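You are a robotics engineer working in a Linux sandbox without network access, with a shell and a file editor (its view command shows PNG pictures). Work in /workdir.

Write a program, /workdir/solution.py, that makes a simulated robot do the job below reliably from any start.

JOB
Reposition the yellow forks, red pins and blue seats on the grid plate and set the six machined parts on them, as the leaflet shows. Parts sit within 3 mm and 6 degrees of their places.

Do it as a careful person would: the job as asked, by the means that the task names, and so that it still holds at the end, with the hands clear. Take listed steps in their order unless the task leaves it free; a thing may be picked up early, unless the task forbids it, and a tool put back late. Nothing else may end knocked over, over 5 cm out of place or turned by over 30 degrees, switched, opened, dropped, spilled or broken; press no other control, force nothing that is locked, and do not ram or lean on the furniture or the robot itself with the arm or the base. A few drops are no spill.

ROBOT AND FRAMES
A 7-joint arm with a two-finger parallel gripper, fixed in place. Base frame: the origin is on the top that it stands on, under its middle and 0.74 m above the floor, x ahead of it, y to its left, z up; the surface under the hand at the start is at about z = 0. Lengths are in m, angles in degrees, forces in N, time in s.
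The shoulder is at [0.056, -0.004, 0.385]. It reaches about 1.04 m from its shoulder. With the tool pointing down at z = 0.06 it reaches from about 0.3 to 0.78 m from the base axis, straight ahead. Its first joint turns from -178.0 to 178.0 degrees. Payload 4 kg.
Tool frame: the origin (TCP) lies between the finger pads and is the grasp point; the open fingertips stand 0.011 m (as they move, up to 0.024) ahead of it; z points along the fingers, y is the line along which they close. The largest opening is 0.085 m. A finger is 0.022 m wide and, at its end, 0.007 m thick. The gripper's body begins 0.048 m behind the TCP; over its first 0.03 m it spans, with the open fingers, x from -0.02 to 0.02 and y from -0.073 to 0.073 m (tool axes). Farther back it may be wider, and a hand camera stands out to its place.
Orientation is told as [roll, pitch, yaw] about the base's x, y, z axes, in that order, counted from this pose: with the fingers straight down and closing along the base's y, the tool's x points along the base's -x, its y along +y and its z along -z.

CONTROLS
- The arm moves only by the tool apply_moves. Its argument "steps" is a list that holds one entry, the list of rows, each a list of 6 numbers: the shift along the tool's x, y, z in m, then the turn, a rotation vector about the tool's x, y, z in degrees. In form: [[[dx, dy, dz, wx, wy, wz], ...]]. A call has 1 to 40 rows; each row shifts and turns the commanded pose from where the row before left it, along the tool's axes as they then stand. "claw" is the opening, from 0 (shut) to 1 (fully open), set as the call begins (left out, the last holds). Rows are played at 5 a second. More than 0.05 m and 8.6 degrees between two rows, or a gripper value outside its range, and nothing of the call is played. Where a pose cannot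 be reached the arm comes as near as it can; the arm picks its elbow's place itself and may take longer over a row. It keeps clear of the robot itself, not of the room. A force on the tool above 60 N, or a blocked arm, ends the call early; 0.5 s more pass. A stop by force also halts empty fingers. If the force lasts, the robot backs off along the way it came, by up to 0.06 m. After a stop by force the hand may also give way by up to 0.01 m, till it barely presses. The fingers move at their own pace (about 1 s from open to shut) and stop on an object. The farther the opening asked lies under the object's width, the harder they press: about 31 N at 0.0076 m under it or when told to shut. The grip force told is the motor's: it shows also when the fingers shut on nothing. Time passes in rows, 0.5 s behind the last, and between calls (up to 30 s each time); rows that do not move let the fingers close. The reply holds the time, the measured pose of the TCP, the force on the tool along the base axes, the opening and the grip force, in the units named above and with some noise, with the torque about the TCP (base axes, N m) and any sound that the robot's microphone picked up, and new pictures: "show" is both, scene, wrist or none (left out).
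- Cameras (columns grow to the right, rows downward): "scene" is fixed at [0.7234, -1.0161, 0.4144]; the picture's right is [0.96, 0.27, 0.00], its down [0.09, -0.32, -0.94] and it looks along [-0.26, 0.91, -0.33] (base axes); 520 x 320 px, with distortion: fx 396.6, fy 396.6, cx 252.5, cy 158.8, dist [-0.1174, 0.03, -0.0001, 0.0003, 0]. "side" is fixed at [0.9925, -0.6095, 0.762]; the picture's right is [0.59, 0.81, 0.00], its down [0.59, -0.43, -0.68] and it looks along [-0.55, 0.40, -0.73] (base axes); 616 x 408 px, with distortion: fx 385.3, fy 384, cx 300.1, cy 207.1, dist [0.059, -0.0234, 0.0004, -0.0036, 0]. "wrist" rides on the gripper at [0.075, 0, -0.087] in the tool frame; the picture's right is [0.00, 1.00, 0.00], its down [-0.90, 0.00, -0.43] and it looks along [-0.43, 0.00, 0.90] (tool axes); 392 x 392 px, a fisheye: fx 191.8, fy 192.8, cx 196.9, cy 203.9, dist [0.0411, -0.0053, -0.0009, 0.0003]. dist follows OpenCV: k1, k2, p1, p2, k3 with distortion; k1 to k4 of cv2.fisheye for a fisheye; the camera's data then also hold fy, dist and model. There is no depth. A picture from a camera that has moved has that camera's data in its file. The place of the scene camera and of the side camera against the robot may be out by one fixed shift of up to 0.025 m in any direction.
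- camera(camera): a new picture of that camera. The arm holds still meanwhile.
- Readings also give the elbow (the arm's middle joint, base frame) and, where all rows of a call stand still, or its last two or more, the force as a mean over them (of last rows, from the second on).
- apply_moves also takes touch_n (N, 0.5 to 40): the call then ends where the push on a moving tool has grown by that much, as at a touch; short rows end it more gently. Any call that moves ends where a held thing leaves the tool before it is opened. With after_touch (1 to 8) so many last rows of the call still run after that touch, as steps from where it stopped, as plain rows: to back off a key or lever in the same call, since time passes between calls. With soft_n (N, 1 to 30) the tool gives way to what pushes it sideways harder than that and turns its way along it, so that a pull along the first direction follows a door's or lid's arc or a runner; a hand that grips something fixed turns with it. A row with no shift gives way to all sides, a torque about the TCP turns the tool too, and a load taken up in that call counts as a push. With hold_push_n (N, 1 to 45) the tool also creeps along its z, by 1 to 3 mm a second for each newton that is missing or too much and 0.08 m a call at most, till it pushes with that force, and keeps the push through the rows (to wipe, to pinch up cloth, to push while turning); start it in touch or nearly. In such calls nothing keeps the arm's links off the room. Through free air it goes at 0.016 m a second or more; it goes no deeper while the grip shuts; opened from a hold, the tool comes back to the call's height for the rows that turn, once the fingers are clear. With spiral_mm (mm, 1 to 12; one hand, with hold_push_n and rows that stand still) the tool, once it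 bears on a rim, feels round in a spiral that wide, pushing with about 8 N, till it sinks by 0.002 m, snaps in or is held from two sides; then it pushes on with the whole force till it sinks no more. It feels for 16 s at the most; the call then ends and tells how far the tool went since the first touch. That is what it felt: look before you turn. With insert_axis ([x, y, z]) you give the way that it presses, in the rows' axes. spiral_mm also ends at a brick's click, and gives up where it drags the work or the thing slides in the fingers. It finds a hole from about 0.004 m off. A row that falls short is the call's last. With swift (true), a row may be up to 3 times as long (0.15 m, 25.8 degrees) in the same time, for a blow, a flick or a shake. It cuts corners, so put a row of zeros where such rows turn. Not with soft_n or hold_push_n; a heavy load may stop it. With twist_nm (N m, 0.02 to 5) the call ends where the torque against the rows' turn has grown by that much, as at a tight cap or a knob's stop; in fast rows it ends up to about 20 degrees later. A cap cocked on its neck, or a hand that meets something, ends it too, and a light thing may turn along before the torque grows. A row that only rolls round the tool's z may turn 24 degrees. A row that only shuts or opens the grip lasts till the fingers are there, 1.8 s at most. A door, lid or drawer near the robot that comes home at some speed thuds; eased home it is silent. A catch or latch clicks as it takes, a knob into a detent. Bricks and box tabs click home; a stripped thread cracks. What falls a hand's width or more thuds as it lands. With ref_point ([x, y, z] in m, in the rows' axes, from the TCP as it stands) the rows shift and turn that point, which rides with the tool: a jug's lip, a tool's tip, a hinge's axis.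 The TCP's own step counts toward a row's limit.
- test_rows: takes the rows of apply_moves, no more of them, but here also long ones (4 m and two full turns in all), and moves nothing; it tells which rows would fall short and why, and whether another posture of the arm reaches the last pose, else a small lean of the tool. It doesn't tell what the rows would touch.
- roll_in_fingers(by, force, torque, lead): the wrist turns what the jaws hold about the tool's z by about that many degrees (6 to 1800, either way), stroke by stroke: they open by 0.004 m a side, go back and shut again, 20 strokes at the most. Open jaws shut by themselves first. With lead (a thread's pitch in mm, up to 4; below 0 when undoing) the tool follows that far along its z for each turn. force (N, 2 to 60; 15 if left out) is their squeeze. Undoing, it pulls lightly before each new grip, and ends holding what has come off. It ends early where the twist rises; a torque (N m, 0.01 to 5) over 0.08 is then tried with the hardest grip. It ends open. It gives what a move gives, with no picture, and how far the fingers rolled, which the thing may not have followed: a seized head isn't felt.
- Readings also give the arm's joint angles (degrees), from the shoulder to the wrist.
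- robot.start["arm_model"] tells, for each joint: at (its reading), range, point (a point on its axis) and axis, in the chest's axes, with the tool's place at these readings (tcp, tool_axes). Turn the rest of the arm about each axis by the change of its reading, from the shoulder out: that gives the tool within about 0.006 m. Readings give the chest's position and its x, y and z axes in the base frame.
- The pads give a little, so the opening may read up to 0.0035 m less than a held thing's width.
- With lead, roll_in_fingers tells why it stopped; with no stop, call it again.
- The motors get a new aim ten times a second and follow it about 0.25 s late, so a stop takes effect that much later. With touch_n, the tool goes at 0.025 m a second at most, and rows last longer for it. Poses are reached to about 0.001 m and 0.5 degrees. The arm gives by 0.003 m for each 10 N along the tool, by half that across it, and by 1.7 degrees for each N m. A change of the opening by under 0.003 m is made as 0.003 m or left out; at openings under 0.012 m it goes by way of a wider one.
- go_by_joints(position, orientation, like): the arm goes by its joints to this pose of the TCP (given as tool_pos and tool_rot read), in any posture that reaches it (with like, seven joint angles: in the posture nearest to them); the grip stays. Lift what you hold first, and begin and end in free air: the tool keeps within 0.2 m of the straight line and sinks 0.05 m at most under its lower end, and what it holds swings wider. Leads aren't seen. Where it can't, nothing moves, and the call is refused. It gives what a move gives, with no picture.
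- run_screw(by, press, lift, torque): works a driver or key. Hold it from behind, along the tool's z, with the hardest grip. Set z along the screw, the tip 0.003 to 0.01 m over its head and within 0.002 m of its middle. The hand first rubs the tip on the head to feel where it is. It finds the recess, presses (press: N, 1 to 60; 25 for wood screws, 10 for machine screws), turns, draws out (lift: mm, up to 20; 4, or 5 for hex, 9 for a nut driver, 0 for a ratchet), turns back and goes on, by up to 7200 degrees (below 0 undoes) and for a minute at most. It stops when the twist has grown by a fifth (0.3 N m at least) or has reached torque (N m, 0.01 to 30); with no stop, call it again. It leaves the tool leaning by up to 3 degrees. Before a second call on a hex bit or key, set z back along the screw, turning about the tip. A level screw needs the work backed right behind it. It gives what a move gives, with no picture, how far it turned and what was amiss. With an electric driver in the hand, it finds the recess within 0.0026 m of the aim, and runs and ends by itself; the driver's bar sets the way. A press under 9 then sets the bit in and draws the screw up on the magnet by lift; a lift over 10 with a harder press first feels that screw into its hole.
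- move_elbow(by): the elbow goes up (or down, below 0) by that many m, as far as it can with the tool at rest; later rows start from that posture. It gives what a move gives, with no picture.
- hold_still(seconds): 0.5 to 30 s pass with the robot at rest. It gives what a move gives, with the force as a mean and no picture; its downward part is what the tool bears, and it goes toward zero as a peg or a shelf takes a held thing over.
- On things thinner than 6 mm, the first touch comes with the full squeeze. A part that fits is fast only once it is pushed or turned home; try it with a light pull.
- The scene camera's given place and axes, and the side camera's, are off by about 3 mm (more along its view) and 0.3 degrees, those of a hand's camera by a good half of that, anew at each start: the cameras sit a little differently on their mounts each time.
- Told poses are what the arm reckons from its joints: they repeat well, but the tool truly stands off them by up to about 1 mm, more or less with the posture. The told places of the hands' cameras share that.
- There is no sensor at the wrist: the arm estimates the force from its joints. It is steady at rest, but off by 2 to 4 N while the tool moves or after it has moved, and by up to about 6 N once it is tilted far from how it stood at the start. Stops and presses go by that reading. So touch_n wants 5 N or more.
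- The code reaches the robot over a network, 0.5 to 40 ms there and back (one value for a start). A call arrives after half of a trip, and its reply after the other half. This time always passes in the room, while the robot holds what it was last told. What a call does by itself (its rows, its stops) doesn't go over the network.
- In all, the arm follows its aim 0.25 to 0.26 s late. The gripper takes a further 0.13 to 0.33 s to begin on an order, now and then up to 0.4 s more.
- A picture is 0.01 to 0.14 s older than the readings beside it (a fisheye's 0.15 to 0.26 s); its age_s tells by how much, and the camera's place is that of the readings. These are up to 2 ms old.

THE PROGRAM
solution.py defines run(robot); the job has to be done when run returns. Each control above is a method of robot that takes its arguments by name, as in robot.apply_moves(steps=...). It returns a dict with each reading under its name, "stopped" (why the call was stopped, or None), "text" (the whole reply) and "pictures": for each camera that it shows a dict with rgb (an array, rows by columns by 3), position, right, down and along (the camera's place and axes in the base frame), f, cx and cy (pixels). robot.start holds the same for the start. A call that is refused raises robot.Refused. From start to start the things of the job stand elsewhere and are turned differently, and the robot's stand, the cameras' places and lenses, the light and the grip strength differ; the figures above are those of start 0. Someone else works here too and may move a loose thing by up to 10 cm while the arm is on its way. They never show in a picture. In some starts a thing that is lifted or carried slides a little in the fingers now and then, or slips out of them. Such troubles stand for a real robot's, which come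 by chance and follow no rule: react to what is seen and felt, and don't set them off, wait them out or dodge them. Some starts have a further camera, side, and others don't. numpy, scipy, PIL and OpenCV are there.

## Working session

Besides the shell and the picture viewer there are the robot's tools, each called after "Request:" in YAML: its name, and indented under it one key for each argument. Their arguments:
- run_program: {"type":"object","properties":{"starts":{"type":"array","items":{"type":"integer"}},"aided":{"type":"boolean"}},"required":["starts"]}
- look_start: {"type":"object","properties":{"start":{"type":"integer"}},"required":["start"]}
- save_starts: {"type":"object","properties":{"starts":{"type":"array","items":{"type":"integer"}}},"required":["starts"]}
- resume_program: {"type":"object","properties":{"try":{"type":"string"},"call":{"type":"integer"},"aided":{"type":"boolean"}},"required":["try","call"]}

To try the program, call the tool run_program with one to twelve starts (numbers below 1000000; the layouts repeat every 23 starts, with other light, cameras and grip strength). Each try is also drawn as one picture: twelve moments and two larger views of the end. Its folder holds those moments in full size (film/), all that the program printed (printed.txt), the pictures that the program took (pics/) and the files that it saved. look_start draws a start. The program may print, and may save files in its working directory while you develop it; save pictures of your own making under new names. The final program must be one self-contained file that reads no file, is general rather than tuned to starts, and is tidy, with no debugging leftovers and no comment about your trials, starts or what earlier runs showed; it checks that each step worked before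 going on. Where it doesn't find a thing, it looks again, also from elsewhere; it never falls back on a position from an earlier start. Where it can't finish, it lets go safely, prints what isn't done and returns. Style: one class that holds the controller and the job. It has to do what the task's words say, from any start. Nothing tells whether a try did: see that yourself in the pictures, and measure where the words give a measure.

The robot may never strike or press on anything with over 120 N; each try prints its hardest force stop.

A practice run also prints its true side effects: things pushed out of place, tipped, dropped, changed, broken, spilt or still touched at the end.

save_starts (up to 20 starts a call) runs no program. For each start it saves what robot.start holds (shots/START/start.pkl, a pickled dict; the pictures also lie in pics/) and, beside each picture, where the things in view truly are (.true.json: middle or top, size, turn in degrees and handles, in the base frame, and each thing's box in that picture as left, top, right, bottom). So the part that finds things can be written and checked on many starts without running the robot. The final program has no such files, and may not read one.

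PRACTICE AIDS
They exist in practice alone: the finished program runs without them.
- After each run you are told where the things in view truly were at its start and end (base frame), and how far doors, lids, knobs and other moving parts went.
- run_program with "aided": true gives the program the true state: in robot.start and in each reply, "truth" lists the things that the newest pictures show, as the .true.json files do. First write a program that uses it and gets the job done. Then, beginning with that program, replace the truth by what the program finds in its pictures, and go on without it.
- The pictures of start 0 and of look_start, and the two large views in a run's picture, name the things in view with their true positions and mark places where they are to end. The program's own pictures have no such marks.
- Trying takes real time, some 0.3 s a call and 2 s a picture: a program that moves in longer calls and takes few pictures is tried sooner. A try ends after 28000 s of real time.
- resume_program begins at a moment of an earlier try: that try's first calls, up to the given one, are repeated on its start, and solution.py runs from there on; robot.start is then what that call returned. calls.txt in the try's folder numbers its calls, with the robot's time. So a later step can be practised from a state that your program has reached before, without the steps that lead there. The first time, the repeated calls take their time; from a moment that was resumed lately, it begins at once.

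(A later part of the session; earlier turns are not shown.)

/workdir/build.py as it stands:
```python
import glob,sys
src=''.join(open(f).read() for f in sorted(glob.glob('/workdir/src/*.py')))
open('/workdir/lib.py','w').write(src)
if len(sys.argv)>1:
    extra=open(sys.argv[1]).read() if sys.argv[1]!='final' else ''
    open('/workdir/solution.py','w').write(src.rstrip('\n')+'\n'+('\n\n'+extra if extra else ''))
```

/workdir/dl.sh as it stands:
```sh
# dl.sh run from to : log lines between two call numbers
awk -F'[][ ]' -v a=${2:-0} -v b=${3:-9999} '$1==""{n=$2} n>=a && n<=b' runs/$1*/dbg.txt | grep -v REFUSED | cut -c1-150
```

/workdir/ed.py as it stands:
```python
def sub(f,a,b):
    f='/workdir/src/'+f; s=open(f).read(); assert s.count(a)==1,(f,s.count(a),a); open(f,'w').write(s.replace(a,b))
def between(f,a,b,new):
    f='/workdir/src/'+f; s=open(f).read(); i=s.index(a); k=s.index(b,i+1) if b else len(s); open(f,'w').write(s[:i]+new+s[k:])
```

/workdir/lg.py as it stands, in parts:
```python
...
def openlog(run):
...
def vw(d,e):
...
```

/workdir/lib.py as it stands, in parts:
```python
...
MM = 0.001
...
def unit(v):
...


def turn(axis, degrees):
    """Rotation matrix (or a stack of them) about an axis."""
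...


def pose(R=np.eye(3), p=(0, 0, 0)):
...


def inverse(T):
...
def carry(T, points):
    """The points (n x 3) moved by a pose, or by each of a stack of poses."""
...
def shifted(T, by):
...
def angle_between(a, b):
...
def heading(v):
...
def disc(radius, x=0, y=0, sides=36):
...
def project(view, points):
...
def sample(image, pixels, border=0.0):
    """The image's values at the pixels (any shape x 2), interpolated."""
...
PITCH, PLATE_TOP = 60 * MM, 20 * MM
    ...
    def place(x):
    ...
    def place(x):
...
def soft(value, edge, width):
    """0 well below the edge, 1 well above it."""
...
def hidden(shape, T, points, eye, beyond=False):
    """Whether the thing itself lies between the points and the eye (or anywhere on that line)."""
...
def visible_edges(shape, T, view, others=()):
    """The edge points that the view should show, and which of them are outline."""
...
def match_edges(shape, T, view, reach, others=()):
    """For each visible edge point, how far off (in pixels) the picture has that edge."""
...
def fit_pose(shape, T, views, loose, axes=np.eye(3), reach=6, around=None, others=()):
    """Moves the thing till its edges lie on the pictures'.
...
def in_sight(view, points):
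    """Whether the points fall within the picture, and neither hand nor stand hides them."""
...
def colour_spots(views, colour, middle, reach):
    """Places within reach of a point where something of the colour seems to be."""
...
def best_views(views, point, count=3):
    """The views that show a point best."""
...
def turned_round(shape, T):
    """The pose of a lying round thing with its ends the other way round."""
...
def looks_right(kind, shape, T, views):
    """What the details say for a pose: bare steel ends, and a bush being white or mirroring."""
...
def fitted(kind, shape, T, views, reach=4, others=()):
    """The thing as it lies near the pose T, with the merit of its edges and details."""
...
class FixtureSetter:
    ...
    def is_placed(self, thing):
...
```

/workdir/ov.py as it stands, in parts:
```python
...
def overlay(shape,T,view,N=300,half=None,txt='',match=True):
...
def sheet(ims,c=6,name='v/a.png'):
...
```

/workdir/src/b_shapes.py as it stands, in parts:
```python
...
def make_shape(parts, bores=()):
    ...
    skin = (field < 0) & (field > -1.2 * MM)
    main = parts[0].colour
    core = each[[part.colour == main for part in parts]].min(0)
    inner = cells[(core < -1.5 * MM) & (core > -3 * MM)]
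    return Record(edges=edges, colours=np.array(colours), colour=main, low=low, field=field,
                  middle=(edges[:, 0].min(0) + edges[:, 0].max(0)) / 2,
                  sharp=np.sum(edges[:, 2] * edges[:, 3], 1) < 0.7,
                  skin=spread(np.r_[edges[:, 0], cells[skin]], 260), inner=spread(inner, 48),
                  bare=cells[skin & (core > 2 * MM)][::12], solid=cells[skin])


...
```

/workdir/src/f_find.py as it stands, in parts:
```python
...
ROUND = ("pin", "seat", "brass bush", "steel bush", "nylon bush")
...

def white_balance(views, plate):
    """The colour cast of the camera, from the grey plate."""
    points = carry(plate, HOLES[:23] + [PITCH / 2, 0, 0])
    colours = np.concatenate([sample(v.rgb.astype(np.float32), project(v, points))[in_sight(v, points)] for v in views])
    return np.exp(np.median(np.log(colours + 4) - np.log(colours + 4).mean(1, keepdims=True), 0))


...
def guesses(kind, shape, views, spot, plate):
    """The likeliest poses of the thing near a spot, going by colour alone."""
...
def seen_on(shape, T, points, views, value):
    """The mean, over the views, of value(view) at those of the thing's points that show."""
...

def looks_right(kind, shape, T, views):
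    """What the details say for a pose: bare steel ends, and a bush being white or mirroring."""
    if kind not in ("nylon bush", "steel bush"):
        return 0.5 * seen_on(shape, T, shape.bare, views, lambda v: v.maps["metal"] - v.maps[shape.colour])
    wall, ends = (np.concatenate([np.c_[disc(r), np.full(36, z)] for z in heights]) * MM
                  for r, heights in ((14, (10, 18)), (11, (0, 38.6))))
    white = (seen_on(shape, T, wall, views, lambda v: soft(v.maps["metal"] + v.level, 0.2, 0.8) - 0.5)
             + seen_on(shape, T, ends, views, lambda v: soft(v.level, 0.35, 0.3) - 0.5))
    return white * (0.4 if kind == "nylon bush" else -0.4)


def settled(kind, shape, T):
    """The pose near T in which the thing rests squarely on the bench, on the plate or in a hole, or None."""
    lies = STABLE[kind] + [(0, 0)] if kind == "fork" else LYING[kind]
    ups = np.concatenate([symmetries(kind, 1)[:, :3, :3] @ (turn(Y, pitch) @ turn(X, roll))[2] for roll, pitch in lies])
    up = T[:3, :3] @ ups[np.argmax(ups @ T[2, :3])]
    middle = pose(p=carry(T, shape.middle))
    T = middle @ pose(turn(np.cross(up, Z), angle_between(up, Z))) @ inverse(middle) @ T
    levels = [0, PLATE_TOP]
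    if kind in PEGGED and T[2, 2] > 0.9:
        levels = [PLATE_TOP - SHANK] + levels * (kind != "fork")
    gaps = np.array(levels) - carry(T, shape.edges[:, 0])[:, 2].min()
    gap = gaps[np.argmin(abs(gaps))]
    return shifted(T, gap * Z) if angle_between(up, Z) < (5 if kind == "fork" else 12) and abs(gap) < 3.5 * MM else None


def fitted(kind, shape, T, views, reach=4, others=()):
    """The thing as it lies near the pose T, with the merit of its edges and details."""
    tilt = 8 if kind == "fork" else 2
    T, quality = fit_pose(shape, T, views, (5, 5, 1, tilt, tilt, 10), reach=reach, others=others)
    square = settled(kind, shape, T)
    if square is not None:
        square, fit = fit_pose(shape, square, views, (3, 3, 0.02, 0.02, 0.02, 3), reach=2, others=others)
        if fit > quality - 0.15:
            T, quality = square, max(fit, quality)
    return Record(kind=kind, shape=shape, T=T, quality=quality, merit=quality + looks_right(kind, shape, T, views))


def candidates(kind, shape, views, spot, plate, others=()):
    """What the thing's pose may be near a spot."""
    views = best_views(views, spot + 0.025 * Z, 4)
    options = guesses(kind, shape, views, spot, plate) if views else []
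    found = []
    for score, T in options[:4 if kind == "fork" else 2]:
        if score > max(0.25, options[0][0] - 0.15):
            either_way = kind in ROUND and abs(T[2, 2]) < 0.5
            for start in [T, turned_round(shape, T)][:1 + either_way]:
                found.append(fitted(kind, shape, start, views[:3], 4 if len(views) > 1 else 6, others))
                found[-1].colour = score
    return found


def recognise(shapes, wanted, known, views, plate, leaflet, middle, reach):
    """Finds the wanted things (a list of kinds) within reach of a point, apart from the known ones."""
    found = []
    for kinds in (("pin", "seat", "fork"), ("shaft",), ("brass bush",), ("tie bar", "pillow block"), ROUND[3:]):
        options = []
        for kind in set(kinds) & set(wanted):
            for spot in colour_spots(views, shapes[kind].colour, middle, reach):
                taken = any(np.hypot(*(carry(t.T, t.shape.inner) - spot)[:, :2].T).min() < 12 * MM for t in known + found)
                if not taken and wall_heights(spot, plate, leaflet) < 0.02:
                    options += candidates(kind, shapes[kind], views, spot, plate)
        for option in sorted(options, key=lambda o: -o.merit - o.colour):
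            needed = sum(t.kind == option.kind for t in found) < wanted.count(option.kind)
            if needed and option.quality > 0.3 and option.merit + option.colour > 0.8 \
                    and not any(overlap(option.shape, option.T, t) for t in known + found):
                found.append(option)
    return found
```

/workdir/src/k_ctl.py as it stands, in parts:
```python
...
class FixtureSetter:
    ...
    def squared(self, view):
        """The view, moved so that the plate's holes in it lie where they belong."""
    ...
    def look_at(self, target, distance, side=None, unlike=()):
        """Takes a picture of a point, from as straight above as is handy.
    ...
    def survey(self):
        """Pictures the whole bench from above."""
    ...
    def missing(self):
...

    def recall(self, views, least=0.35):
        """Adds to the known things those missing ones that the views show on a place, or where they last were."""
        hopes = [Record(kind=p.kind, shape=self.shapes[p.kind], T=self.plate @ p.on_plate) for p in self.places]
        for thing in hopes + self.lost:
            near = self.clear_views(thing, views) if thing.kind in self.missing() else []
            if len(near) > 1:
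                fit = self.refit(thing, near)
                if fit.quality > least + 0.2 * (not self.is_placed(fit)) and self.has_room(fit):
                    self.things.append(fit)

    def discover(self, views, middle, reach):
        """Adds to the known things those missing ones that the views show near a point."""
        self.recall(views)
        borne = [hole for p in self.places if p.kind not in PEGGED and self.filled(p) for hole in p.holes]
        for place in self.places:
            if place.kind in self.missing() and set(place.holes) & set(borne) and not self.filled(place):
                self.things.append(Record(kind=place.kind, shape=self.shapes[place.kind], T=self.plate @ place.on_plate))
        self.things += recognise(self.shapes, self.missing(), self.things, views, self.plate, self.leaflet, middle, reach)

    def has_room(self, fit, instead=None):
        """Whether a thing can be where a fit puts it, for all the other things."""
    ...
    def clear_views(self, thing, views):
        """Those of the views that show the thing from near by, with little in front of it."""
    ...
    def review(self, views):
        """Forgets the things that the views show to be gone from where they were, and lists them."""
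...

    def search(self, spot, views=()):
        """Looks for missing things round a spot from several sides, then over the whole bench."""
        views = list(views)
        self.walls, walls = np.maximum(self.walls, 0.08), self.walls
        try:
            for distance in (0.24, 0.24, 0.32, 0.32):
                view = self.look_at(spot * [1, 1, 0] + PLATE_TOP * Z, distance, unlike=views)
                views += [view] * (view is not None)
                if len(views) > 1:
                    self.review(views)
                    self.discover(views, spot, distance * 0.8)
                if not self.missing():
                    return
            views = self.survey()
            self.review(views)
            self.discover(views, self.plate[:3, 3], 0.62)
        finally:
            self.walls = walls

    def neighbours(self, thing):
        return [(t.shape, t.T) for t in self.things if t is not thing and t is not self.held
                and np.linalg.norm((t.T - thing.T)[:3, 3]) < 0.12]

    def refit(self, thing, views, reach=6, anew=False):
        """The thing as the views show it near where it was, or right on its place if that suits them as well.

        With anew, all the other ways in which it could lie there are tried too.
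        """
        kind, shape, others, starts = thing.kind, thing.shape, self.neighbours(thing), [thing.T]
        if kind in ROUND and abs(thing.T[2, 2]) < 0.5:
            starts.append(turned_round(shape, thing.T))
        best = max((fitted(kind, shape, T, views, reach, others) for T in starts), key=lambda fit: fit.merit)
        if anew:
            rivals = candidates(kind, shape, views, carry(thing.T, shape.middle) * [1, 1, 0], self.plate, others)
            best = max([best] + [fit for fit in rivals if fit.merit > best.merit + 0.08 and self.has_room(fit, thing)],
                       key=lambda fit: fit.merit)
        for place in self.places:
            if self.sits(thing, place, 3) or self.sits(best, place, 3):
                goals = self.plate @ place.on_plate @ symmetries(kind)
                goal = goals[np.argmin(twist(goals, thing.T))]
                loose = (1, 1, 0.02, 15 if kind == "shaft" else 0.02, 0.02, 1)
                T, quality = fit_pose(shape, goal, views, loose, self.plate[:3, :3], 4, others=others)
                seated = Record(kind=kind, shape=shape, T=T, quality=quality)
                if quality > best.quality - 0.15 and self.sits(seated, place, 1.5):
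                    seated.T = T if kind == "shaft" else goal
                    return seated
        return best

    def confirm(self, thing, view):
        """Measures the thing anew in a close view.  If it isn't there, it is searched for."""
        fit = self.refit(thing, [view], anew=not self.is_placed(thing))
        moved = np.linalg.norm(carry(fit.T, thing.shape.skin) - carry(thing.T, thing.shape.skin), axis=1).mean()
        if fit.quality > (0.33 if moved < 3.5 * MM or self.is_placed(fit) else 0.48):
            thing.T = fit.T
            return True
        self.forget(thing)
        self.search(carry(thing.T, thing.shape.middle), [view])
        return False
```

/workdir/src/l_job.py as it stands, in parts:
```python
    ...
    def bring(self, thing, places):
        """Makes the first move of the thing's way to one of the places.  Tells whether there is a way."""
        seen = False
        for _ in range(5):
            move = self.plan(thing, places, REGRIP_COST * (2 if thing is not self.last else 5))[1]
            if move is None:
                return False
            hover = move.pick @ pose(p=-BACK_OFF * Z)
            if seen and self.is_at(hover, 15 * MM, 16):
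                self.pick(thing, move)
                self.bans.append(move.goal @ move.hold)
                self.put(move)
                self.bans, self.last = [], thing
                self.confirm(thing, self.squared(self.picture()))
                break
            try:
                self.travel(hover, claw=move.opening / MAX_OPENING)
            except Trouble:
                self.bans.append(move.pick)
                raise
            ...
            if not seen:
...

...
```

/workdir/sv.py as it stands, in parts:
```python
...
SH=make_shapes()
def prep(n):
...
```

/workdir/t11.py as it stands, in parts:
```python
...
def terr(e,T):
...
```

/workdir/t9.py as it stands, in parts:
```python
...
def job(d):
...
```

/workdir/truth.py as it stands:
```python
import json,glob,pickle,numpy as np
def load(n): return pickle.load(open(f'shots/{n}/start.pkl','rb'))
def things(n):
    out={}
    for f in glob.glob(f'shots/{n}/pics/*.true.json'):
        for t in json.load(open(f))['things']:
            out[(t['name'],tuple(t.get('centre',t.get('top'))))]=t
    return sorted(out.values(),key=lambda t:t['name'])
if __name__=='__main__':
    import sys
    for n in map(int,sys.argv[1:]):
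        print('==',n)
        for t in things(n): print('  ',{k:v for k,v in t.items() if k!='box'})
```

```bash
cd /workdir && export OMP_NUM_THREADS=1 OPENBLAS_NUM_THREADS=1 && python3 - <<'E'
from ed import *
between('k_ctl.py','    def recall(self','        borne = [','''    def recall(self, hopes, views, least):
        """Adds to the known things those missing ones that the views show where they are hoped to be."""
        for thing in hopes:
            near = self.clear_views(thing, views) if thing.kind in self.missing() else []
            if len(near) > 1:
                fit = max((self.refit(thing, [view]) for view in near), key=lambda fit: fit.quality)
                if fit.quality > least + 0.2 * (not self.is_placed(fit)) and self.has_room(fit):
                    self.things.append(fit)

    def discover(self, views, middle, reach):
        """Adds to the known things those missing ones that the views show near a point."""
        self.recall(self.lost[::-1], views, 0.42)
''')
between('k_ctl.py','    def search(self','    def neighbours(','''    def search(self, spot, views=()):
        """Looks for missing things round a spot from several sides, then over the whole bench."""
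        views = list(views)
        self.walls, walls = np.maximum(self.walls, 0.08), self.walls
        try:
            for distance in (0.24, 0.24, 0.32, 0.32):
                view = self.look_at(spot * [1, 1, 0] + PLATE_TOP * Z, distance, unlike=views)
                views += [] if view is None else [self.squared(view)]
                if len(views) > 1:
                    self.review(views)
                    self.discover(views, spot, distance * 0.8)
                if not self.missing():
                    return
            overview = self.survey()
            self.review(overview)
            self.discover(overview, self.plate[:3, 3], 0.62)
            self.recall([self.as_placed(place) for place in self.places], views + overview, 0.3)
        finally:
            self.walls = walls

    def as_placed(self, place):
        return Record(kind=place.kind, shape=self.shapes[place.kind], T=self.plate @ place.on_plate)

''')
sub('k_ctl.py','self.things.append(Record(kind=place.kind, shape=self.shapes[place.kind], T=self.plate @ place.on_plate))','self.things.append(self.as_placed(place))')
E
python3 build.py; python3 t11.py confirm 016_start9 015_start3 015_start17 014_start14 2>&1 | cut -c1-700
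```

```text
016_start9 0.62 0.61 0.70 0.68 0.74 0.71 0.74 0.76 0.69 0.74 0.88 0.82 0.78 0.80 0.78 0.72 0.76 0.80 0.72 0.66 0.76 0.81 0.91 0.84 0.76 0.45 0.69 0.77 0.68(258 steel bush [-2.3  0.2 -2. ] 6/0) 0.21(274 steel bush [-3.8 -1.1 -0.2] 84/84) 0.69 0.26 0.44 0.33
015_start3 0.58 0.50 0.58 0.49 0.57 0.48(36 fork [-1.   0.2 -1.9] 78/90) 0.38(40 fork [ 0.   0.9 -2.6] 80/90) 0.45(42 fork [-1.5 -0.4 -1.7] 77/90) 0.57 0.49 0.56 0.46(54 fork [-0.5  0.3 -2.1] 78/90) 0.54 0.47(60 fork [-1.1  0.2 -1.7] 78/90) 0.56 0.59 0.74 0.73 0.77 0.79 0.72 0.59 0.69 0.67 0.50 0.59 0.53 0.70 0.56 0.72 0.63 0.64 0.50 0.65 0.65 0.73 0.75 0.65 0.51 0.72 0.74 0.75 0.49 0.73 0.67 0.44 0.48 0.85 0.81
015_start17 0.68 0.82 0.79 0.77 0.80 0.82 0.72 0.59 0.75 0.80 0.69 0.60 0.70(122 pin [ 0.1 -5.7 -0.2] 90/90) 0.65 0.73(128 pin [-0.7 -4.8 -0.2] 89/90) 0.65 0.68 0.69(134 pin [ 0.1 -5.5 -0.2] 90/90) 0.60 0.70(138 pin [-0.8 -3.1 -0.2] 90/90) 0.66 0.70 0.68 0.80 0.75 0.75 0.88 0.84 0.72 0.76 0.83(217 seat [-0.6  4.9 -0.4] 0/0) 0.82 0.80 0.77 0.70 0.77 0.81 0.75 0.83 0.74 0.36 0.74 0.81 0.57 0.69 0.94 0.96
014_start14 0.68 0.80 0.78 0.89 0.79 0.74 0.85 0.79 0.79 0.76 0.79 0.84 0.76 0.89 0.89 0.71 0.82 0.76 0.74 0.64 0.79 0.11(189 tie bar [16.2 24.7 -0.5] 0/0) 0.70 0.87 0.81 0.62 0.71 0.79 0.77 0.66 0.87 0.78 0.83 0.93 0.71
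```

```bash
cd /workdir && export OMP_NUM_THREADS=1 OPENBLAS_NUM_THREADS=1 && sh dl.sh 015_start17 120 160 | cut -c1-120; sh dl.sh 015_start17 215 219; cat > t22.py <<'E'
# overlays of the present refit on logged confirm pictures: run:n ...
from t9 import *
from t11 import terr
ims=[]; D={}
for a in sys.argv[1:]:
    run,n=a.split(':'); d=D.setdefault(run,None) or openlog(run); D[run]=d; j=job(d)
    e=[e for e in d['log'] if e['n']==int(n) and e['tag']=='confirm'][0]
    v=vw(d,e); t=Record(kind=e['kind'],shape=SH[e['kind']],T=e['T']); j.things=[Record(kind=k,shape=SH[k],T=T) for k,T in e['others']]+[t]
    f=j.refit(t,[v],anew=not j.is_placed(t)); ims.append(overlay(t.shape,f.T,v,280,txt='%s q%.2f m%.2f'%(a[4:],f.quality,getattr(f,'merit',0))))
sheet(ims,4)
E
rm -f v/a.png; python3 t22.py 015_start17:122 015_start17:128 015_start17:134 015_start17:138 015_start3:36 015_start3:42 016_start9:258 016_start9:295
```

```text
[120 t225] confirm pin q 0.60 moved 1.0 0.9 err [ 0.2  0.1 -0.2] tilt 90/90 
[122 t232] confirm pin q 0.70 moved 5.8 178.8 err [ 0.1 -5.7 -0.2] tilt 90/90 
[126 t240] confirm pin q 0.65 moved 6.0 178.7 err [ 0.1  0.3 -0.2] tilt 90/90 
[128 t246] confirm pin q 0.73 moved 5.2 179.3 err [-0.7 -4.8 -0.2] tilt 90/90 
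[130 t253] confirm pin q 0.65 moved 5.5 179.7 err [-0.1  0.7 -0.2] tilt 90/90 
[132 t260] confirm pin q 0.68 moved 1.6 0.8 err [-0.5 -0.9 -0.2] tilt 90/90 
[134 t262] confirm pin q 0.69 moved 4.7 176.5 err [ 0.1 -5.5 -0.2] tilt 90/90 
[136 t269] confirm pin q 0.60 moved 5.9 175.2 err [ 0.1  0.4 -0.2] tilt 90/90 
[138 t276] confirm pin q 0.70 moved 3.6 177.4 err [-0.8 -3.1 -0.2] tilt 90/90 
[140 t283] confirm pin q 0.66 moved 3.7 179.3 err [ 0.1  0.5 -0.2] tilt 90/90 
[142 t290] confirm pin q 0.70 moved 0.5 0.2 err [-0.2  0.  -0.2] tilt 90/90 
[144 t292] confirm pin q 0.68 moved 0.4 0.8 err [ 0.2  0.1 -0.2] tilt 90/90 
[144 t292] PICK pin [573.4   7.7  11.8] tilt 23 w 24 open 33 legs 1 -> ['A1'] tilt 68
[154 t311] grasp q 0.51/0.51 w 23.7 [-1.6  0.5  0.4] [ 0.1 -0.2  0.3] err [-0.1 -0.5 -1.9] tilt 0/1
[156 t314] push True 3.0s [ 0.3  0.1 -0.9] F [-2.8  2.2  9.8]
[160 t318] confirm pin q 0.80 moved 2.0 0.4 err [ 0.4 -0.4 -0.5] tilt 0/0 PLACED
[217 t424] confirm seat q 0.83 moved 5.1 90.8 err [-0.6  4.9 -0.4] tilt 0/0 
[219 t433] confirm seat q 0.82 moved 5.4 0.6 err [ 0.3 -0.5 -0.5] tilt 0/0 
[219 t433] PICK seat [221.3 471.5  -0.3] tilt 0 w 38 open 47 legs 1 -> ['E4'] tilt 0
```

View /workdir/v/a.png

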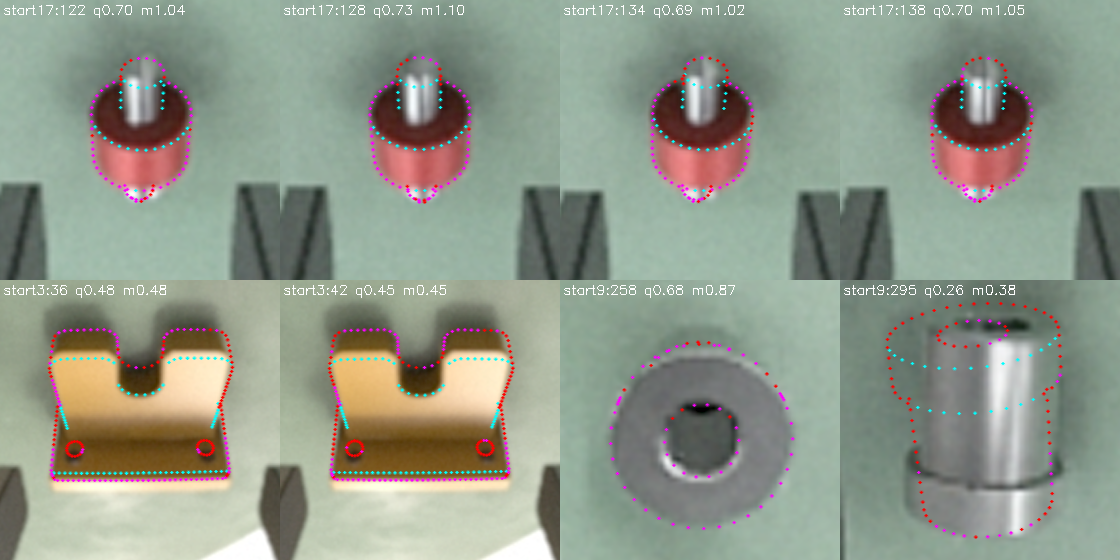

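```bash
cd /workdir && export OMP_NUM_THREADS=1 OPENBLAS_NUM_THREADS=1 && cat > t23.py <<'E'
# data set: lying pins/seats, right and reversed fits, per view
from t9 import *
def both(kind,T,v,c):
    sh=SH[kind]; F=[fitted(kind,sh,s,[v],4) for s in (T,turned_round(sh,T))]
    ax=T[:3,2]; e=[abs((carry(f.T,sh.middle)-c)@ax) for f in F]
    if abs(e[0]-e[1])<0.002 or min(e)>0.0025 or F[0].T[:3,2]@F[1].T[:3,2]>-0.9: return None
    return [F[k].T for k in np.argsort(e)]
def slim(v): return Record(**{a:b for a,b in vars(v).items() if a not in('evidence',)})
DS=[]
for run in ['014_start14','014_start3','015_start3','015_start7','015_start9','015_start17','016_start9']:
    try: d=openlog(run)
    except Exception: continue
    for e in d['log']:
        if e['tag']=='confirm' and e['kind'] in('pin','seat') and abs(e['T'][2,2])<0.3:
            tt=[t for t in e['truth'] if 'centre' in t and e['kind'] in t['name']]; t=min(tt,key=lambda t:np.linalg.norm(e['T'][:3,3]-t['centre']))
            v=vw(d,e); r=both(e['kind'],e['T'],v,np.array(t['centre']))
            if r: DS.append((run[4:]+':%d'%e['n'],e['kind'],r,slim(v)))
n0=len(DS)
for n in range(23):
    pl,vs,lf=prep(n); F=pickle.load(open(f'cache/f{n}.pkl','rb'))[2]
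    for k,T in F:
        if k in('pin','seat') and abs(T[2,2])<0.3:
            t=min([t for t in tr(n) if t['kind']==k],key=lambda t:np.linalg.norm(T[:3,3]-t['centre']))
            if t['tilt']<45: continue
            for v in best_views(vs,T[:3,3],2):
                r=both(k,T,v,np.array(t['centre']))
                if r: DS.append(('s%d'%n,k,r,slim(v)))
print(n0,len(DS)); pickle.dump(DS,open('cache/ends.pkl','wb'))
E
python3 t23.py; cat > t24.py <<'E'
from t9 import *
DS=pickle.load(open('cache/ends.pkl','rb'))
def barepts(sh):
    p=sh.solid; z=p[:,2]; lo,hi=(0.0125,0.0287) if sh.colour=='red' else (0.0122,1); return p[(z<lo)|(z>hi)]
def area(sh,T,v,mid=0.5):
    p=carry(T,barepts(sh)); eye=v.T[:3,3]; p=p[in_sight(v,p)&~hidden(sh,T,p,eye)]
    size=0.0012*v.f[0]/np.linalg.norm(eye-T[:3,3]); px=np.unique(np.round(project(v,p)/size),axis=0)*size
    return (sample(v.maps['metal'],px)-mid).sum()/150
def merit(k,sh,T,v): return fit_pose(sh,T,[v],(.01,)*6,reach=1)[1]+looks_right(k,sh,T,[v])
def medge(sh,T,v):
    keep,_,_=visible_edges(sh,T,v); m=match_edges(sh,T,v,1.5); r=sh.colours[keep]=='metal'
    return (m.weight/np.where(m.main,1,.3)*np.exp(-.5*(m.off/.6)**2))[r].sum()/30
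R={}
for name,k,(A,B),v in DS:
    sh=SH[k]; side=1-abs(unit(v.T[:3,3]-A[:3,3])@A[:3,2])
    row=[merit(k,sh,A,v)-merit(k,sh,B,v),area(sh,A,v)-area(sh,B,v),area(sh,A,v,.35)-area(sh,B,v,.35),medge(sh,A,v)-medge(sh,B,v),side]
    R.setdefault((k,name[:2]=='st'),[]).append(row)
np.set_printoptions(precision=2,linewidth=200,suppress=True)
for key,r in R.items():
    r=np.array(r); print(key,len(r))
    for c,nm in enumerate(['merit','area','area35','medge']): print('   ',nm,'wrong',(r[:,c]<0).sum(),'median %.2f'%np.median(r[:,c]),np.sort(r[:,c])[:6])
pickle.dump(R,open('cache/endsR.pkl','wb'))
E
python3 t24.py
```

```text
51 150
('seat', True) 7
    merit wrong 0 median 0.33 [0.25 0.31 0.32 0.33 0.34 0.38]
    area wrong 0 median 0.34 [0.28 0.33 0.33 0.34 0.34 0.37]
    area35 wrong 0 median 0.24 [0.19 0.23 0.23 0.24 0.24 0.36]
    medge wrong 5 median -0.22 [-0.35 -0.29 -0.26 -0.22 -0.16  0.09]
('pin', True) 44
    merit wrong 6 median 0.06 [-0.04 -0.04 -0.03 -0.02 -0.01 -0.  ]
    area wrong 0 median 0.07 [0.02 0.03 0.03 0.04 0.04 0.04]
    area35 wrong 0 median 0.07 [0.01 0.01 0.02 0.03 0.04 0.04]
    medge wrong 4 median 0.22 [-0.16 -0.13 -0.08 -0.02  0.03  0.03]
('seat', False) 55
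    merit wrong 2 median 0.36 [-0.04 -0.02  0.13  0.14  0.18  0.18]
    area wrong 2 median 0.34 [-0.06 -0.06  0.06  0.07  0.08  0.08]
    area35 wrong 1 median 0.34 [-0.01  0.04  0.14  0.15  0.15  0.16]
    medge wrong 1 median 0.30 [-0.01  0.08  0.09  0.1   0.1   0.11]
('pin', False) 44
    merit wrong 1 median 0.13 [-0.01  0.02  0.03  0.05  0.06  0.06]
    area wrong 1 median 0.11 [-0.01  0.01  0.02  0.04  0.05  0.05]
    area35 wrong 1 median 0.11 [-0.02  0.01  0.02  0.04  0.04  0.05]
    medge wrong 8 median 0.19 [-0.09 -0.09 -0.05 -0.05 -0.03 -0.02]
```

```bash
cd /workdir && export OMP_NUM_THREADS=1 OPENBLAS_NUM_THREADS=1 && cat > t25.py <<'E'
from t9 import *
np.set_printoptions(precision=2,linewidth=200,suppress=True)
R=pickle.load(open('cache/endsR.pkl','rb')); DS=pickle.load(open('cache/ends.pkl','rb'))
r=np.array(R['pin',True]); print(r[np.argsort(r[:,4])][::3])
for key in R:
    r=np.array(R[key])
    for w in ([1,3,0,0],[0,3,0,.3],[1,3,0,.3],[1,5,0,.3]):
        s=r[:,:4]@w; print(key,w,np.sort(s)[:4],'med %.2f'%np.median(s))
ims=[]
for name,k,(A,B),v in [x for x in DS if x[1]=='pin' and x[0][:2]=='st'][::6]:
    c=project(v,carry(A,SH[k].middle)); g=np.mgrid[-40:40:0.4,-40:40:0.4].T+c
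    ims.append(np.vstack([sample(v.rgb,g)[...,::-1],np.repeat((sample(v.maps['metal'].astype(np.float32),g)*255).clip(0,255).astype(np.uint8)[...,None],3,2)]))
cv2.imwrite('v/a.png',np.hstack(ims[:7]))
E
rm -f v/a.png; python3 t25.py
```

```text
[[ 0.04  0.05  0.05  0.34  0.2 ]
 [ 0.01  0.04  0.05  0.23  0.2 ]
 [-0.03  0.04  0.05  0.15  0.2 ]
 [ 0.03  0.08  0.09  0.37  0.21]
 [ 0.04  0.06  0.07  0.12  0.21]
 [-0.    0.06  0.06  0.29  0.21]
 [ 0.07  0.09  0.1   0.3   0.21]
 [-0.04  0.04  0.05  0.23  0.21]
 [ 0.08  0.1   0.12  0.41  0.29]
 [ 0.06  0.06  0.06 -0.16  0.31]
 [ 0.06  0.03  0.02 -0.08  0.42]
 [ 0.14  0.13  0.16  0.26  0.5 ]
 [ 0.11  0.08  0.08  0.18  0.85]
 [ 0.24  0.13  0.12  0.41  0.87]
 [ 0.25  0.13  0.13  0.46  0.88]]
('seat', True) [1, 3, 0, 0] [1.15 1.33 1.34 1.38] med 1.38
('seat', True) [0, 3, 0, 0.3] [0.74 0.92 0.92 0.95] med 0.95
('seat', True) [1, 3, 0, 0.3] [1.07 1.23 1.26 1.33] med 1.33
('seat', True) [1, 5, 0, 0.3] [1.62 1.91 1.93 2.  ] med 2.00
('pin', True) [1, 3, 0, 0] [0.09 0.1  0.1  0.12] med 0.25
('pin', True) [0, 3, 0, 0.3] [0.04 0.06 0.07 0.14] med 0.27
('pin', True) [1, 3, 0, 0.3] [0.13 0.13 0.14 0.16] med 0.32
('pin', True) [1, 5, 0, 0.3] [0.19 0.22 0.22 0.23] med 0.45
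('seat', False) [1, 3, 0, 0] [-0.23 -0.2   0.31  0.4 ] med 1.37
('seat', False) [0, 3, 0, 0.3] [-0.14 -0.13  0.28  0.29] med 1.07
('seat', False) [1, 3, 0, 0.3] [-0.17 -0.16  0.44  0.47] med 1.41
('seat', False) [1, 5, 0, 0.3] [-0.29 -0.28  0.55  0.61] med 2.08
('pin', False) [1, 3, 0, 0] [0.06 0.11 0.12 0.17] med 0.45
('pin', False) [0, 3, 0, 0.3] [0.   0.01 0.06 0.13] med 0.38
('pin', False) [1, 3, 0, 0.3] [0.03 0.12 0.14 0.16] med 0.49
('pin', False) [1, 5, 0, 0.3] [0.06 0.12 0.16 0.25] med 0.70
```

View /workdir/v/a.png

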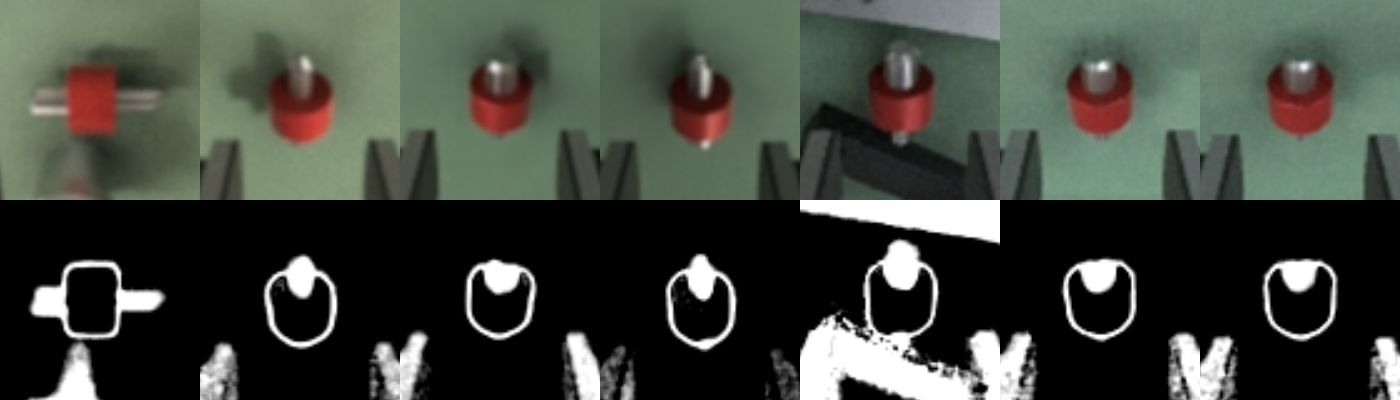

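```bash
cd /workdir && export OMP_NUM_THREADS=1 OPENBLAS_NUM_THREADS=1 && python3 - <<'E'
from ed import *
sub('b_shapes.py','bare=cells[skin & (core > 2 * MM)][::12]','bare=cells[skin & (core > 0.5 * MM)]')
sub('f_find.py','seen_on(shape, T, shape.bare, views','seen_on(shape, T, shape.bare[::12], views')
between('f_find.py','def fitted(','def recognise(','''def fitted(kind, shape, T, views, reach=4, others=()):
    """The thing as it lies near the pose T, with the merit of its edges and details."""
    tilt = 8 if kind == "fork" else 2
    T, quality = fit_pose(shape, T, views, (5, 5, 1, tilt, tilt, 10), reach=reach, others=others)
    square = settled(kind, shape, T)
    if square is not None:
        square, fit = fit_pose(shape, square, views, (3, 3, 0.02, 0.02, 0.02, 3), reach=2, others=others)
        if fit > quality - (0.15 if kind == "fork" else 0.3):
            T, quality = square, max(fit, quality)
    return make_thing(kind, shape, T, quality, quality + looks_right(kind, shape, T, views))


def steel_seen(thing, view):
    """By how much (cm2) the steel outweighs the rest where the view should show the thing's bare ends."""
    points, eye = carry(thing.T, thing.shape.bare), view.T[:3, 3]
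    points = points[in_sight(view, points) & ~hidden(thing.shape, thing.T, points, eye)]
    size = 1.2 * MM * view.f[0] / np.linalg.norm(eye - thing.T[:3, 3])
    pixels = np.unique(np.round(project(view, points) / size), axis=0) * size
    return (2 * sample(view.maps["metal"], pixels) - 1).sum() * 0.12 ** 2


def fitted_either_way(kind, shape, T, views, reach, others, lead=0.0):
    """As fitted, but a round thing that lies is also tried with its ends the other way round.

    lead is how far earlier views favoured the present way.
    """
    fit = fitted(kind, shape, T, views, reach, others)
    if kind in ROUND and abs(fit.T[2, 2]) < 0.5:
        rival = fitted(kind, shape, turned_round(shape, fit.T), views, reach, others)
        lead += fit.merit - rival.merit + 0.7 * np.mean([steel_seen(fit, v) - steel_seen(rival, v) for v in views])
        fit = fit if lead >= 0 else rival
        fit.lead = min(abs(lead), 1)
    return fit


def candidates(kind, shape, views, spot, plate, others=()):
    """What the thing's pose may be near a spot."""
    views = best_views(views, spot + 0.025 * Z, 4)
    options = guesses(kind, shape, views, spot, plate) if views else []
    found = []
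    for score, T in options[:4 if kind == "fork" else 2]:
        if score > max(0.25, options[0][0] - 0.15):
            found.append(fitted_either_way(kind, shape, T, views[:3], 4 if len(views) > 1 else 6, others))
            found[-1].colour = score
    return found


''')
sub('f_find.py','def white_balance(','''def make_thing(kind, shape, T, quality=0.0, merit=0.0):
    """A thing at a pose.  lead tells how sure it is which of its ends is which."""
    return Record(kind=kind, shape=shape, T=T, quality=quality, merit=merit, lead=1.0)


def white_balance(''')
sub('k_ctl.py','''        kind, shape, others, starts = thing.kind, thing.shape, self.neighbours(thing), [thing.T]
        if kind in ROUND and abs(thing.T[2, 2]) < 0.5:
            starts.append(turned_round(shape, thing.T))
        best = max((fitted(kind, shape, T, views, reach, others) for T in starts), key=lambda fit: fit.merit)
''','''        kind, shape, others = thing.kind, thing.shape, self.neighbours(thing)
        best = fitted_either_way(kind, shape, thing.T, views, reach, others, thing.lead)
''')
sub('k_ctl.py','seated = Record(kind=kind, shape=shape, T=T, quality=quality)','seated = make_thing(kind, shape, T, quality)')
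sub('k_ctl.py','return Record(kind=place.kind, shape=self.shapes[place.kind], T=self.plate @ place.on_plate)','return make_thing(place.kind, self.shapes[place.kind], self.plate @ place.on_plate)')
sub('k_ctl.py','            thing.T = fit.T\n','            thing.T, thing.lead = fit.T, fit.lead\n')
sub('l_job.py','''        seen = False
        for _ in range(5):
''','''        seen = False
        if thing.lead < 0.3 and (view := self.look_at(carry(thing.T, thing.shape.middle), 0.17)):
            if not self.confirm(thing, view):
                return True
        for _ in range(5):
''')
import re,glob
for f in ['t9.py','t10.py','t11.py','t16.py','t19.py','t22.py','t6.py']:
    s=open(f).read(); s=re.sub(r"Record\(kind=([^,]+),shape=([^,]+),T=",r"Record(lead=0,kind=\1,shape=\2,T=" if f not in('t19.py','t6.py') else r"Record(lead=1,kind=\1,shape=\2,T=",s); open(f,'w').write(s)
E
python3 build.py; (python3 t3.py $(seq 0 22) > t3.out 2>&1 &); python3 t11.py confirm 016_start9 015_start17 015_start7 2>&1 | cut -c1-700; cat > t26.py <<'E'
from t9 import *
from t11 import terr
import time
d=openlog('016_start9'); j=job(d); ims=[]
for n in (274,288,295,326):
    e=[e for e in d['log'] if e['n']==n and e['tag']=='confirm'][0]; v=vw(d,e); sh=SH[e['kind']]; T=e['T']; m=pose(p=carry(T,sh.middle)); F=[]; t0=time.time()
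    for yaw in range(0,360,30):
        for o in ((0,0),(5,0),(-5,0),(0,5),(0,-5)):
            f=fitted(e['kind'],sh,shifted(m@pose(turn(Z,yaw))@inverse(m)@T,np.r_[o,0]*MM),[v],6); F.append(f)
    F.sort(key=lambda f:-f.merit); print(n,'%.1fs'%(time.time()-t0),[('%.2f %.2f'%(f.quality,f.merit),terr(e,f.T)[0].round().tolist(),round(heading(f.T[:3,2]))) for f in F[:7]])
    ims.append(overlay(sh,F[0].T,v,280))
sheet(ims,4)
E
rm -f v/a.png; python3 t26.py
```

```text
016_start9 0.62 0.61 0.70 0.68 0.74 0.71 0.74 0.76 0.69 0.74 0.88 0.82 0.78 0.80 0.78 0.72 0.76 0.80 0.72 0.66 0.76 0.81 0.91 0.84 0.76 0.45 0.69 0.77 0.68 0.21(274 steel bush [-3.9 -1.  -0.2] 84/84) 0.69 0.40 0.44 0.33
015_start17 0.68 0.82 0.79 0.77 0.80 0.82 0.72 0.59 0.75 0.80 0.69 0.60 0.69 0.64 0.70 0.65 0.68 0.68 0.59 0.67 0.62(140 pin [ 0.  -4.9 -0.2] 89/90) 0.70 0.68 0.80 0.75 0.75 0.88 0.84 0.72 0.76 0.83(217 seat [-0.6  4.9 -0.4] 0/0) 0.82 0.80 0.77 0.70 0.77 0.81 0.75 0.83 0.74 0.36 0.74 0.81 0.57 0.69 0.94 0.96
015_start7 0.54 0.86 0.74 0.69 0.55 0.53 0.64 0.65 0.62 0.59 0.63 0.66(98 pin [ 3.8  4.4 -0.2] 89/90) 0.65 0.59 0.61 0.68 0.63 0.61 0.68 0.62 0.62
274 1.6s [('0.21 0.45', [7.0, -10.0, -0.0], -163), ('0.21 0.42', [4.0, -9.0, -0.0], -158), ('0.33 0.41', [-5.0, 2.0, -0.0], -99), ('0.17 0.41', [2.0, -13.0, -0.0], -178), ('0.20 0.41', [-4.0, -1.0, -0.0], 76), ('0.39 0.40', [-1.0, 0.0, -0.0], -115), ('0.39 0.40', [-1.0, 1.0, -0.0], -114)]
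288 1.6s [('0.69 0.85', [0.0, -0.0, -0.0], -128), ('0.69 0.85', [0.0, -0.0, -0.0], -128), ('0.69 0.84', [0.0, -1.0, -0.0], -128), ('0.32 0.56', [-7.0, 4.0, -0.0], -12), ('0.31 0.56', [-8.0, 3.0, -0.0], -11), ('0.33 0.55', [-8.0, 1.0, -0.0], -18), ('0.40 0.54', [-3.0, 1.0, -0.0], -114)]
295 1.5s [('0.35 0.50', [0.0, -1.0, 1.0], -126), ('0.26 0.44', [-6.0, 6.0, 1.0], -38), ('0.32 0.42', [-4.0, -1.0, 1.0], -111), ('0.24 0.42', [-5.0, 6.0, 1.0], -37), ('0.25 0.41', [6.0, -2.0, 1.0], 154), ('0.30 0.41', [-3.0, -1.0, 1.0], -108), ('0.21 0.39', [-2.0, 5.0, 1.0], -49)]
326 1.6s [('0.40 0.47', [-7.0, 2.0, 1.0], -106), ('0.44 0.46', [-2.0, 1.0, 1.0], -122), ('0.44 0.45', [-2.0, 1.0, 1.0], -122), ('0.44 0.45', [-2.0, 1.0, 1.0], -122), ('0.43 0.45', [-2.0, 1.0, 1.0], -122), ('0.43 0.45', [-2.0, 1.0, 1.0], -122), ('0.27 0.38', [-4.0, 10.0, 1.0], -66)]
```

View /workdir/v/a.png

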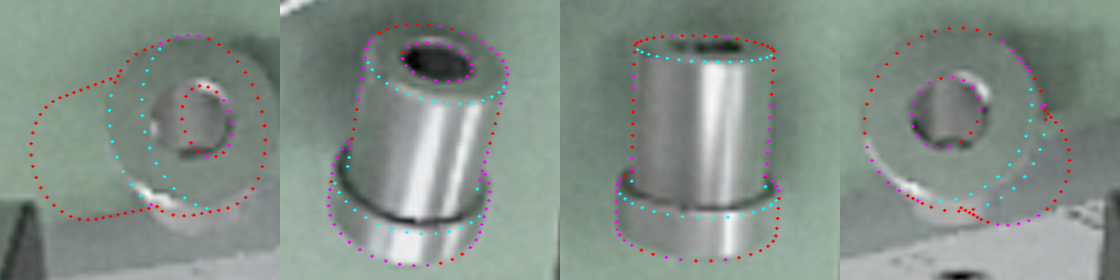

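```bash
cd /workdir && export OMP_NUM_THREADS=1 OPENBLAS_NUM_THREADS=1 && python3 - <<'E'
from ed import *
between('f_find.py','def looks_right(','def settled(','''def right_stuff(thing, views):
    """What speaks for a bush being of its kind: nylon is white, steel mirrors the bench."""
    if thing.kind not in ("nylon bush", "steel bush"):
        return 0.0
    wall, ends = (np.concatenate([np.c_[disc(r), np.full(36, z)] for z in heights]) * MM
                  for r, heights in ((14, (10, 18)), (11, (0, 38.6))))
    white = (seen_on(thing.shape, thing.T, wall, views, lambda v: soft(v.maps["metal"] + v.level, 0.2, 0.8) - 0.5)
             + seen_on(thing.shape, thing.T, ends, views, lambda v: soft(v.level, 0.35, 0.3) - 0.5))
    return white * (0.4 if thing.kind == "nylon bush" else -0.4)


''')
sub('f_find.py','''    return make_thing(kind, shape, T, quality, quality + looks_right(kind, shape, T, views))''','''    ends = seen_on(shape, T, shape.bare[::12], views, lambda v: v.maps["metal"] - v.maps[shape.colour])
    return make_thing(kind, shape, T, quality, quality + ends / 2)''')
sub('f_find.py','found[-1].colour = score','found[-1].colour = score + right_stuff(found[-1], views[:3])')
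E
sleep 45; cat t3.out | grep -v found; python3 build.py; cat > t27.py <<'E'
from t9 import *
from t11 import terr
for run,ns in (('015_start17',range(120,146)),('015_start7',range(70,125))):
    d=openlog(run); j=job(d); out=[]
    for e in d['log']:
        if e['tag']=='confirm' and e['n'] in ns and e['kind']=='pin':
            v=vw(d,e); f=fitted_either_way('pin',SH['pin'],e['T'],[v],6,()); er=np.linalg.norm(terr(e,f.T)[0])
            out.append('%d:%s%.2f'%(e['n'],'-+'[int(er<2.5)],f.lead))
    print(' '.join(out))
E
python3 t27.py
```

```text
120:+0.23 122:+0.19 126:+0.08 128:+0.13 130:+0.13 132:+0.21 134:+0.21 136:+0.07 138:-0.09 140:-0.00 142:+0.26 144:+0.20
70:+0.35 72:+0.27 82:+0.18 84:+0.10 86:+0.23 88:+0.23 98:-0.05 100:+0.40 102:+0.01 112:+0.15 114:+0.18 124:+0.19
```

```bash
cd /workdir && export OMP_NUM_THREADS=1 OPENBLAS_NUM_THREADS=1 && pkill -f t3.py; (python3 t3.py $(seq 0 11) > o1 2>&1 &); python3 t3.py $(seq 12 22) > o2 2>&1; sleep 12; cat o1 o2 | awk '/found/{n=$1; if($2!=15)print} !/found/{print n,$0}' | cut -c1-130; python3 t11.py confirm 016_start9 | cut -c140-
```

```text
0:    bad pin [0.661, -0.216, 0.031] tilt 89/0 err [ 3. -1.  1.] q 0.32 m 0.68
2:    bad fork [0.108, 0.407, 0.018] tilt 117/90 err [ 1. -0. -7.] q 0.38 m 0.56
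9:    bad fork [0.98, 0.1, 0.018] tilt 113/90 err [-2. -1. -7.] q 0.44 m 0.52
12:    bad seat [0.266, 0.047, 0.019] tilt 90/90 err [  2. -13.  -0.] q 0.59 m 0.97
17:    bad seat [0.221, 0.472, 0.018] tilt 89/0 err [-2. 10.  1.] q 0.50 m 0.21
17:    bad pin [0.537, 0.472, 0.012] tilt 90/90 err [ 1. -5. -0.] q 0.60 m 0.93
5 0.69 0.77 0.68 0.39 0.69 0.40 0.44 0.33
```

```bash
cd /workdir && export OMP_NUM_THREADS=1 OPENBLAS_NUM_THREADS=1 && cat > t28.py <<'E'
from sv import *
for n,k,c in ((0,'pin',(0.661,-0.216)),(17,'seat',(0.221,0.472)),(2,'fork',(0.108,0.407)),(9,'fork',(0.98,0.1))):
    pl,vs,lf=prep(n)
    for s in colour_spots(vs,SH[k].colour,np.r_[c,0],0.05):
        print(n,s.round(3),[(round(float(sc),2),round(angle_between(T[:3,2],Z))) for sc,T in guesses(k,SH[k],best_views(vs,s+.025*Z,4),s,pl)[:5]],[('%d q%.2f m%.2f c%.2f'%(angle_between(f.T[:3,2],Z),f.quality,f.merit,f.colour)) for f in candidates(k,SH[k],vs,s,pl)])
E
python3 t28.py
```

```text
0 [ 0.661 -0.216  0.   ] [(0.84, 90), (0.75, 0), (0.6, 0)] ['90 q0.32 m0.67 c0.84', '0 q0.77 m0.70 c0.75']
17 [0.226 0.457 0.   ] [(0.79, 90), (0.61, 0), (0.27, 180)] ['89 q0.49 m0.23 c0.79']
2 [0.128 0.412 0.   ] [(0.76, 90), (0.75, 8), (0.75, 113), (0.74, 0), (0.74, 66)] ['90 q0.59 m0.82 c0.76', '11 q0.19 m0.19 c0.75', '113 q0.37 m0.53 c0.75', '5 q0.16 m0.16 c0.74']
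2 [0.058 0.377 0.   ] [(0.53, 0), (0.52, 90), (0.52, 66), (0.51, 8), (0.51, 8)] ['5 q0.26 m0.15 c0.53', '95 q0.11 m0.09 c0.52', '58 q0.23 m-0.13 c0.52', '12 q0.21 m0.06 c0.51']
9 [0.95  0.095 0.   ] [(0.72, 113), (0.7, 56), (0.7, 8), (0.7, 56), (0.69, 0)] ['113 q0.44 m0.52 c0.72', '51 q0.25 m0.25 c0.70', '7 q0.19 m0.18 c0.70', '52 q0.31 m0.31 c0.70']
```

```bash
cd /workdir && export OMP_NUM_THREADS=1 OPENBLAS_NUM_THREADS=1 && python3 - <<'E'
from ed import *
sub('f_find.py','quality + ends / 2','quality + ends / 4')
sub('f_find.py','options[:4 if kind == "fork" else 2]','options[:8 if kind == "fork" else 3]')
sub('f_find.py','options[0][0] - 0.15)','options[0][0] - 0.22)')
E
python3 build.py; (python3 t3.py $(seq 0 11) > o1 2>&1 &); python3 t3.py $(seq 12 22) > o2 2>&1; sleep 12; cat o1 o2 | awk '/found/{n=$1; t=$4; if($2!=15)print} !/found/{print n,t,$0}' | cut -c1-130; python3 t27.py; python3 t11.py confirm 016_start9 015_start3 014_start14 015_start9| cut -c1-600
```

```text
9: 7.4s    bad fork [0.98, 0.1, 0.018] tilt 90/90 err [-3. -0.  4.] q 0.57 m 0.64
12: 7.5s    bad seat [0.266, 0.047, 0.019] tilt 90/90 err [  2. -13.  -0.] q 0.59 m 0.78
17: 7.0s    bad pin [0.537, 0.472, 0.012] tilt 90/90 err [ 1. -5. -0.] q 0.60 m 0.76
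120:+0.26 122:+0.16 126:+0.12 128:+0.12 130:+0.17 132:+0.17 134:+0.18 136:+0.11 138:-0.07 140:+0.05 142:+0.23 144:+0.18
70:+0.31 72:+0.26 82:+0.21 84:+0.13 86:+0.22 88:+0.25 98:+0.00 100:+0.42 102:+0.03 112:+0.20 114:+0.22 124:+0.22
016_start9 0.62 0.61 0.70 0.68 0.74 0.71 0.74 0.76 0.69 0.74 0.88 0.82 0.78 0.80 0.78 0.72 0.76 0.80 0.72 0.66 0.76 0.81 0.91 0.84 0.76 0.45 0.69 0.77 0.68 0.39 0.69 0.40 0.44 0.33
015_start3 0.58 0.50 0.58 0.49 0.57 0.48(36 fork [-1.   0.2 -1.9] 78/90) 0.55 0.45(42 fork [-1.5 -0.4 -1.7] 77/90) 0.57 0.49 0.56 0.46(54 fork [-0.5  0.3 -2.1] 78/90) 0.54 0.47(60 fork [-1.1  0.2 -1.7] 78/90) 0.56 0.59 0.74 0.73 0.77 0.79 0.72 0.59 0.69 0.67 0.50 0.59 0.53 0.70 0.56 0.72 0.63 0.64 0.50 0.65 0.65 0.73 0.75 0.65 0.51 0.72 0.74 0.75 0.49 0.73 0.67 0.44 0.48 0.85 0.81
014_start14 0.68 0.80 0.78 0.89 0.79 0.74 0.85 0.79 0.79 0.76 0.79 0.84 0.76 0.89 0.89 0.71 0.82 0.76 0.74 0.64 0.79 0.11(189 tie bar [16.2 24.7 -0.5] 0/0) 0.70 0.87 0.81 0.62 0.71 0.79 0.77 0.66 0.87 0.78 0.83 0.93 0.71
015_start9 0.74(20 fork [ 0.   1.6 -2.5] 89/90) 0.64 0.84 0.72 0.90 0.61 0.77 0.63 0.76 0.83 0.82 0.02(111 pin [ 50.2 -26.7  -0.2] 90/90) 0.78 0.77 0.85 0.81 0.78 0.88 0.80 0.61
```

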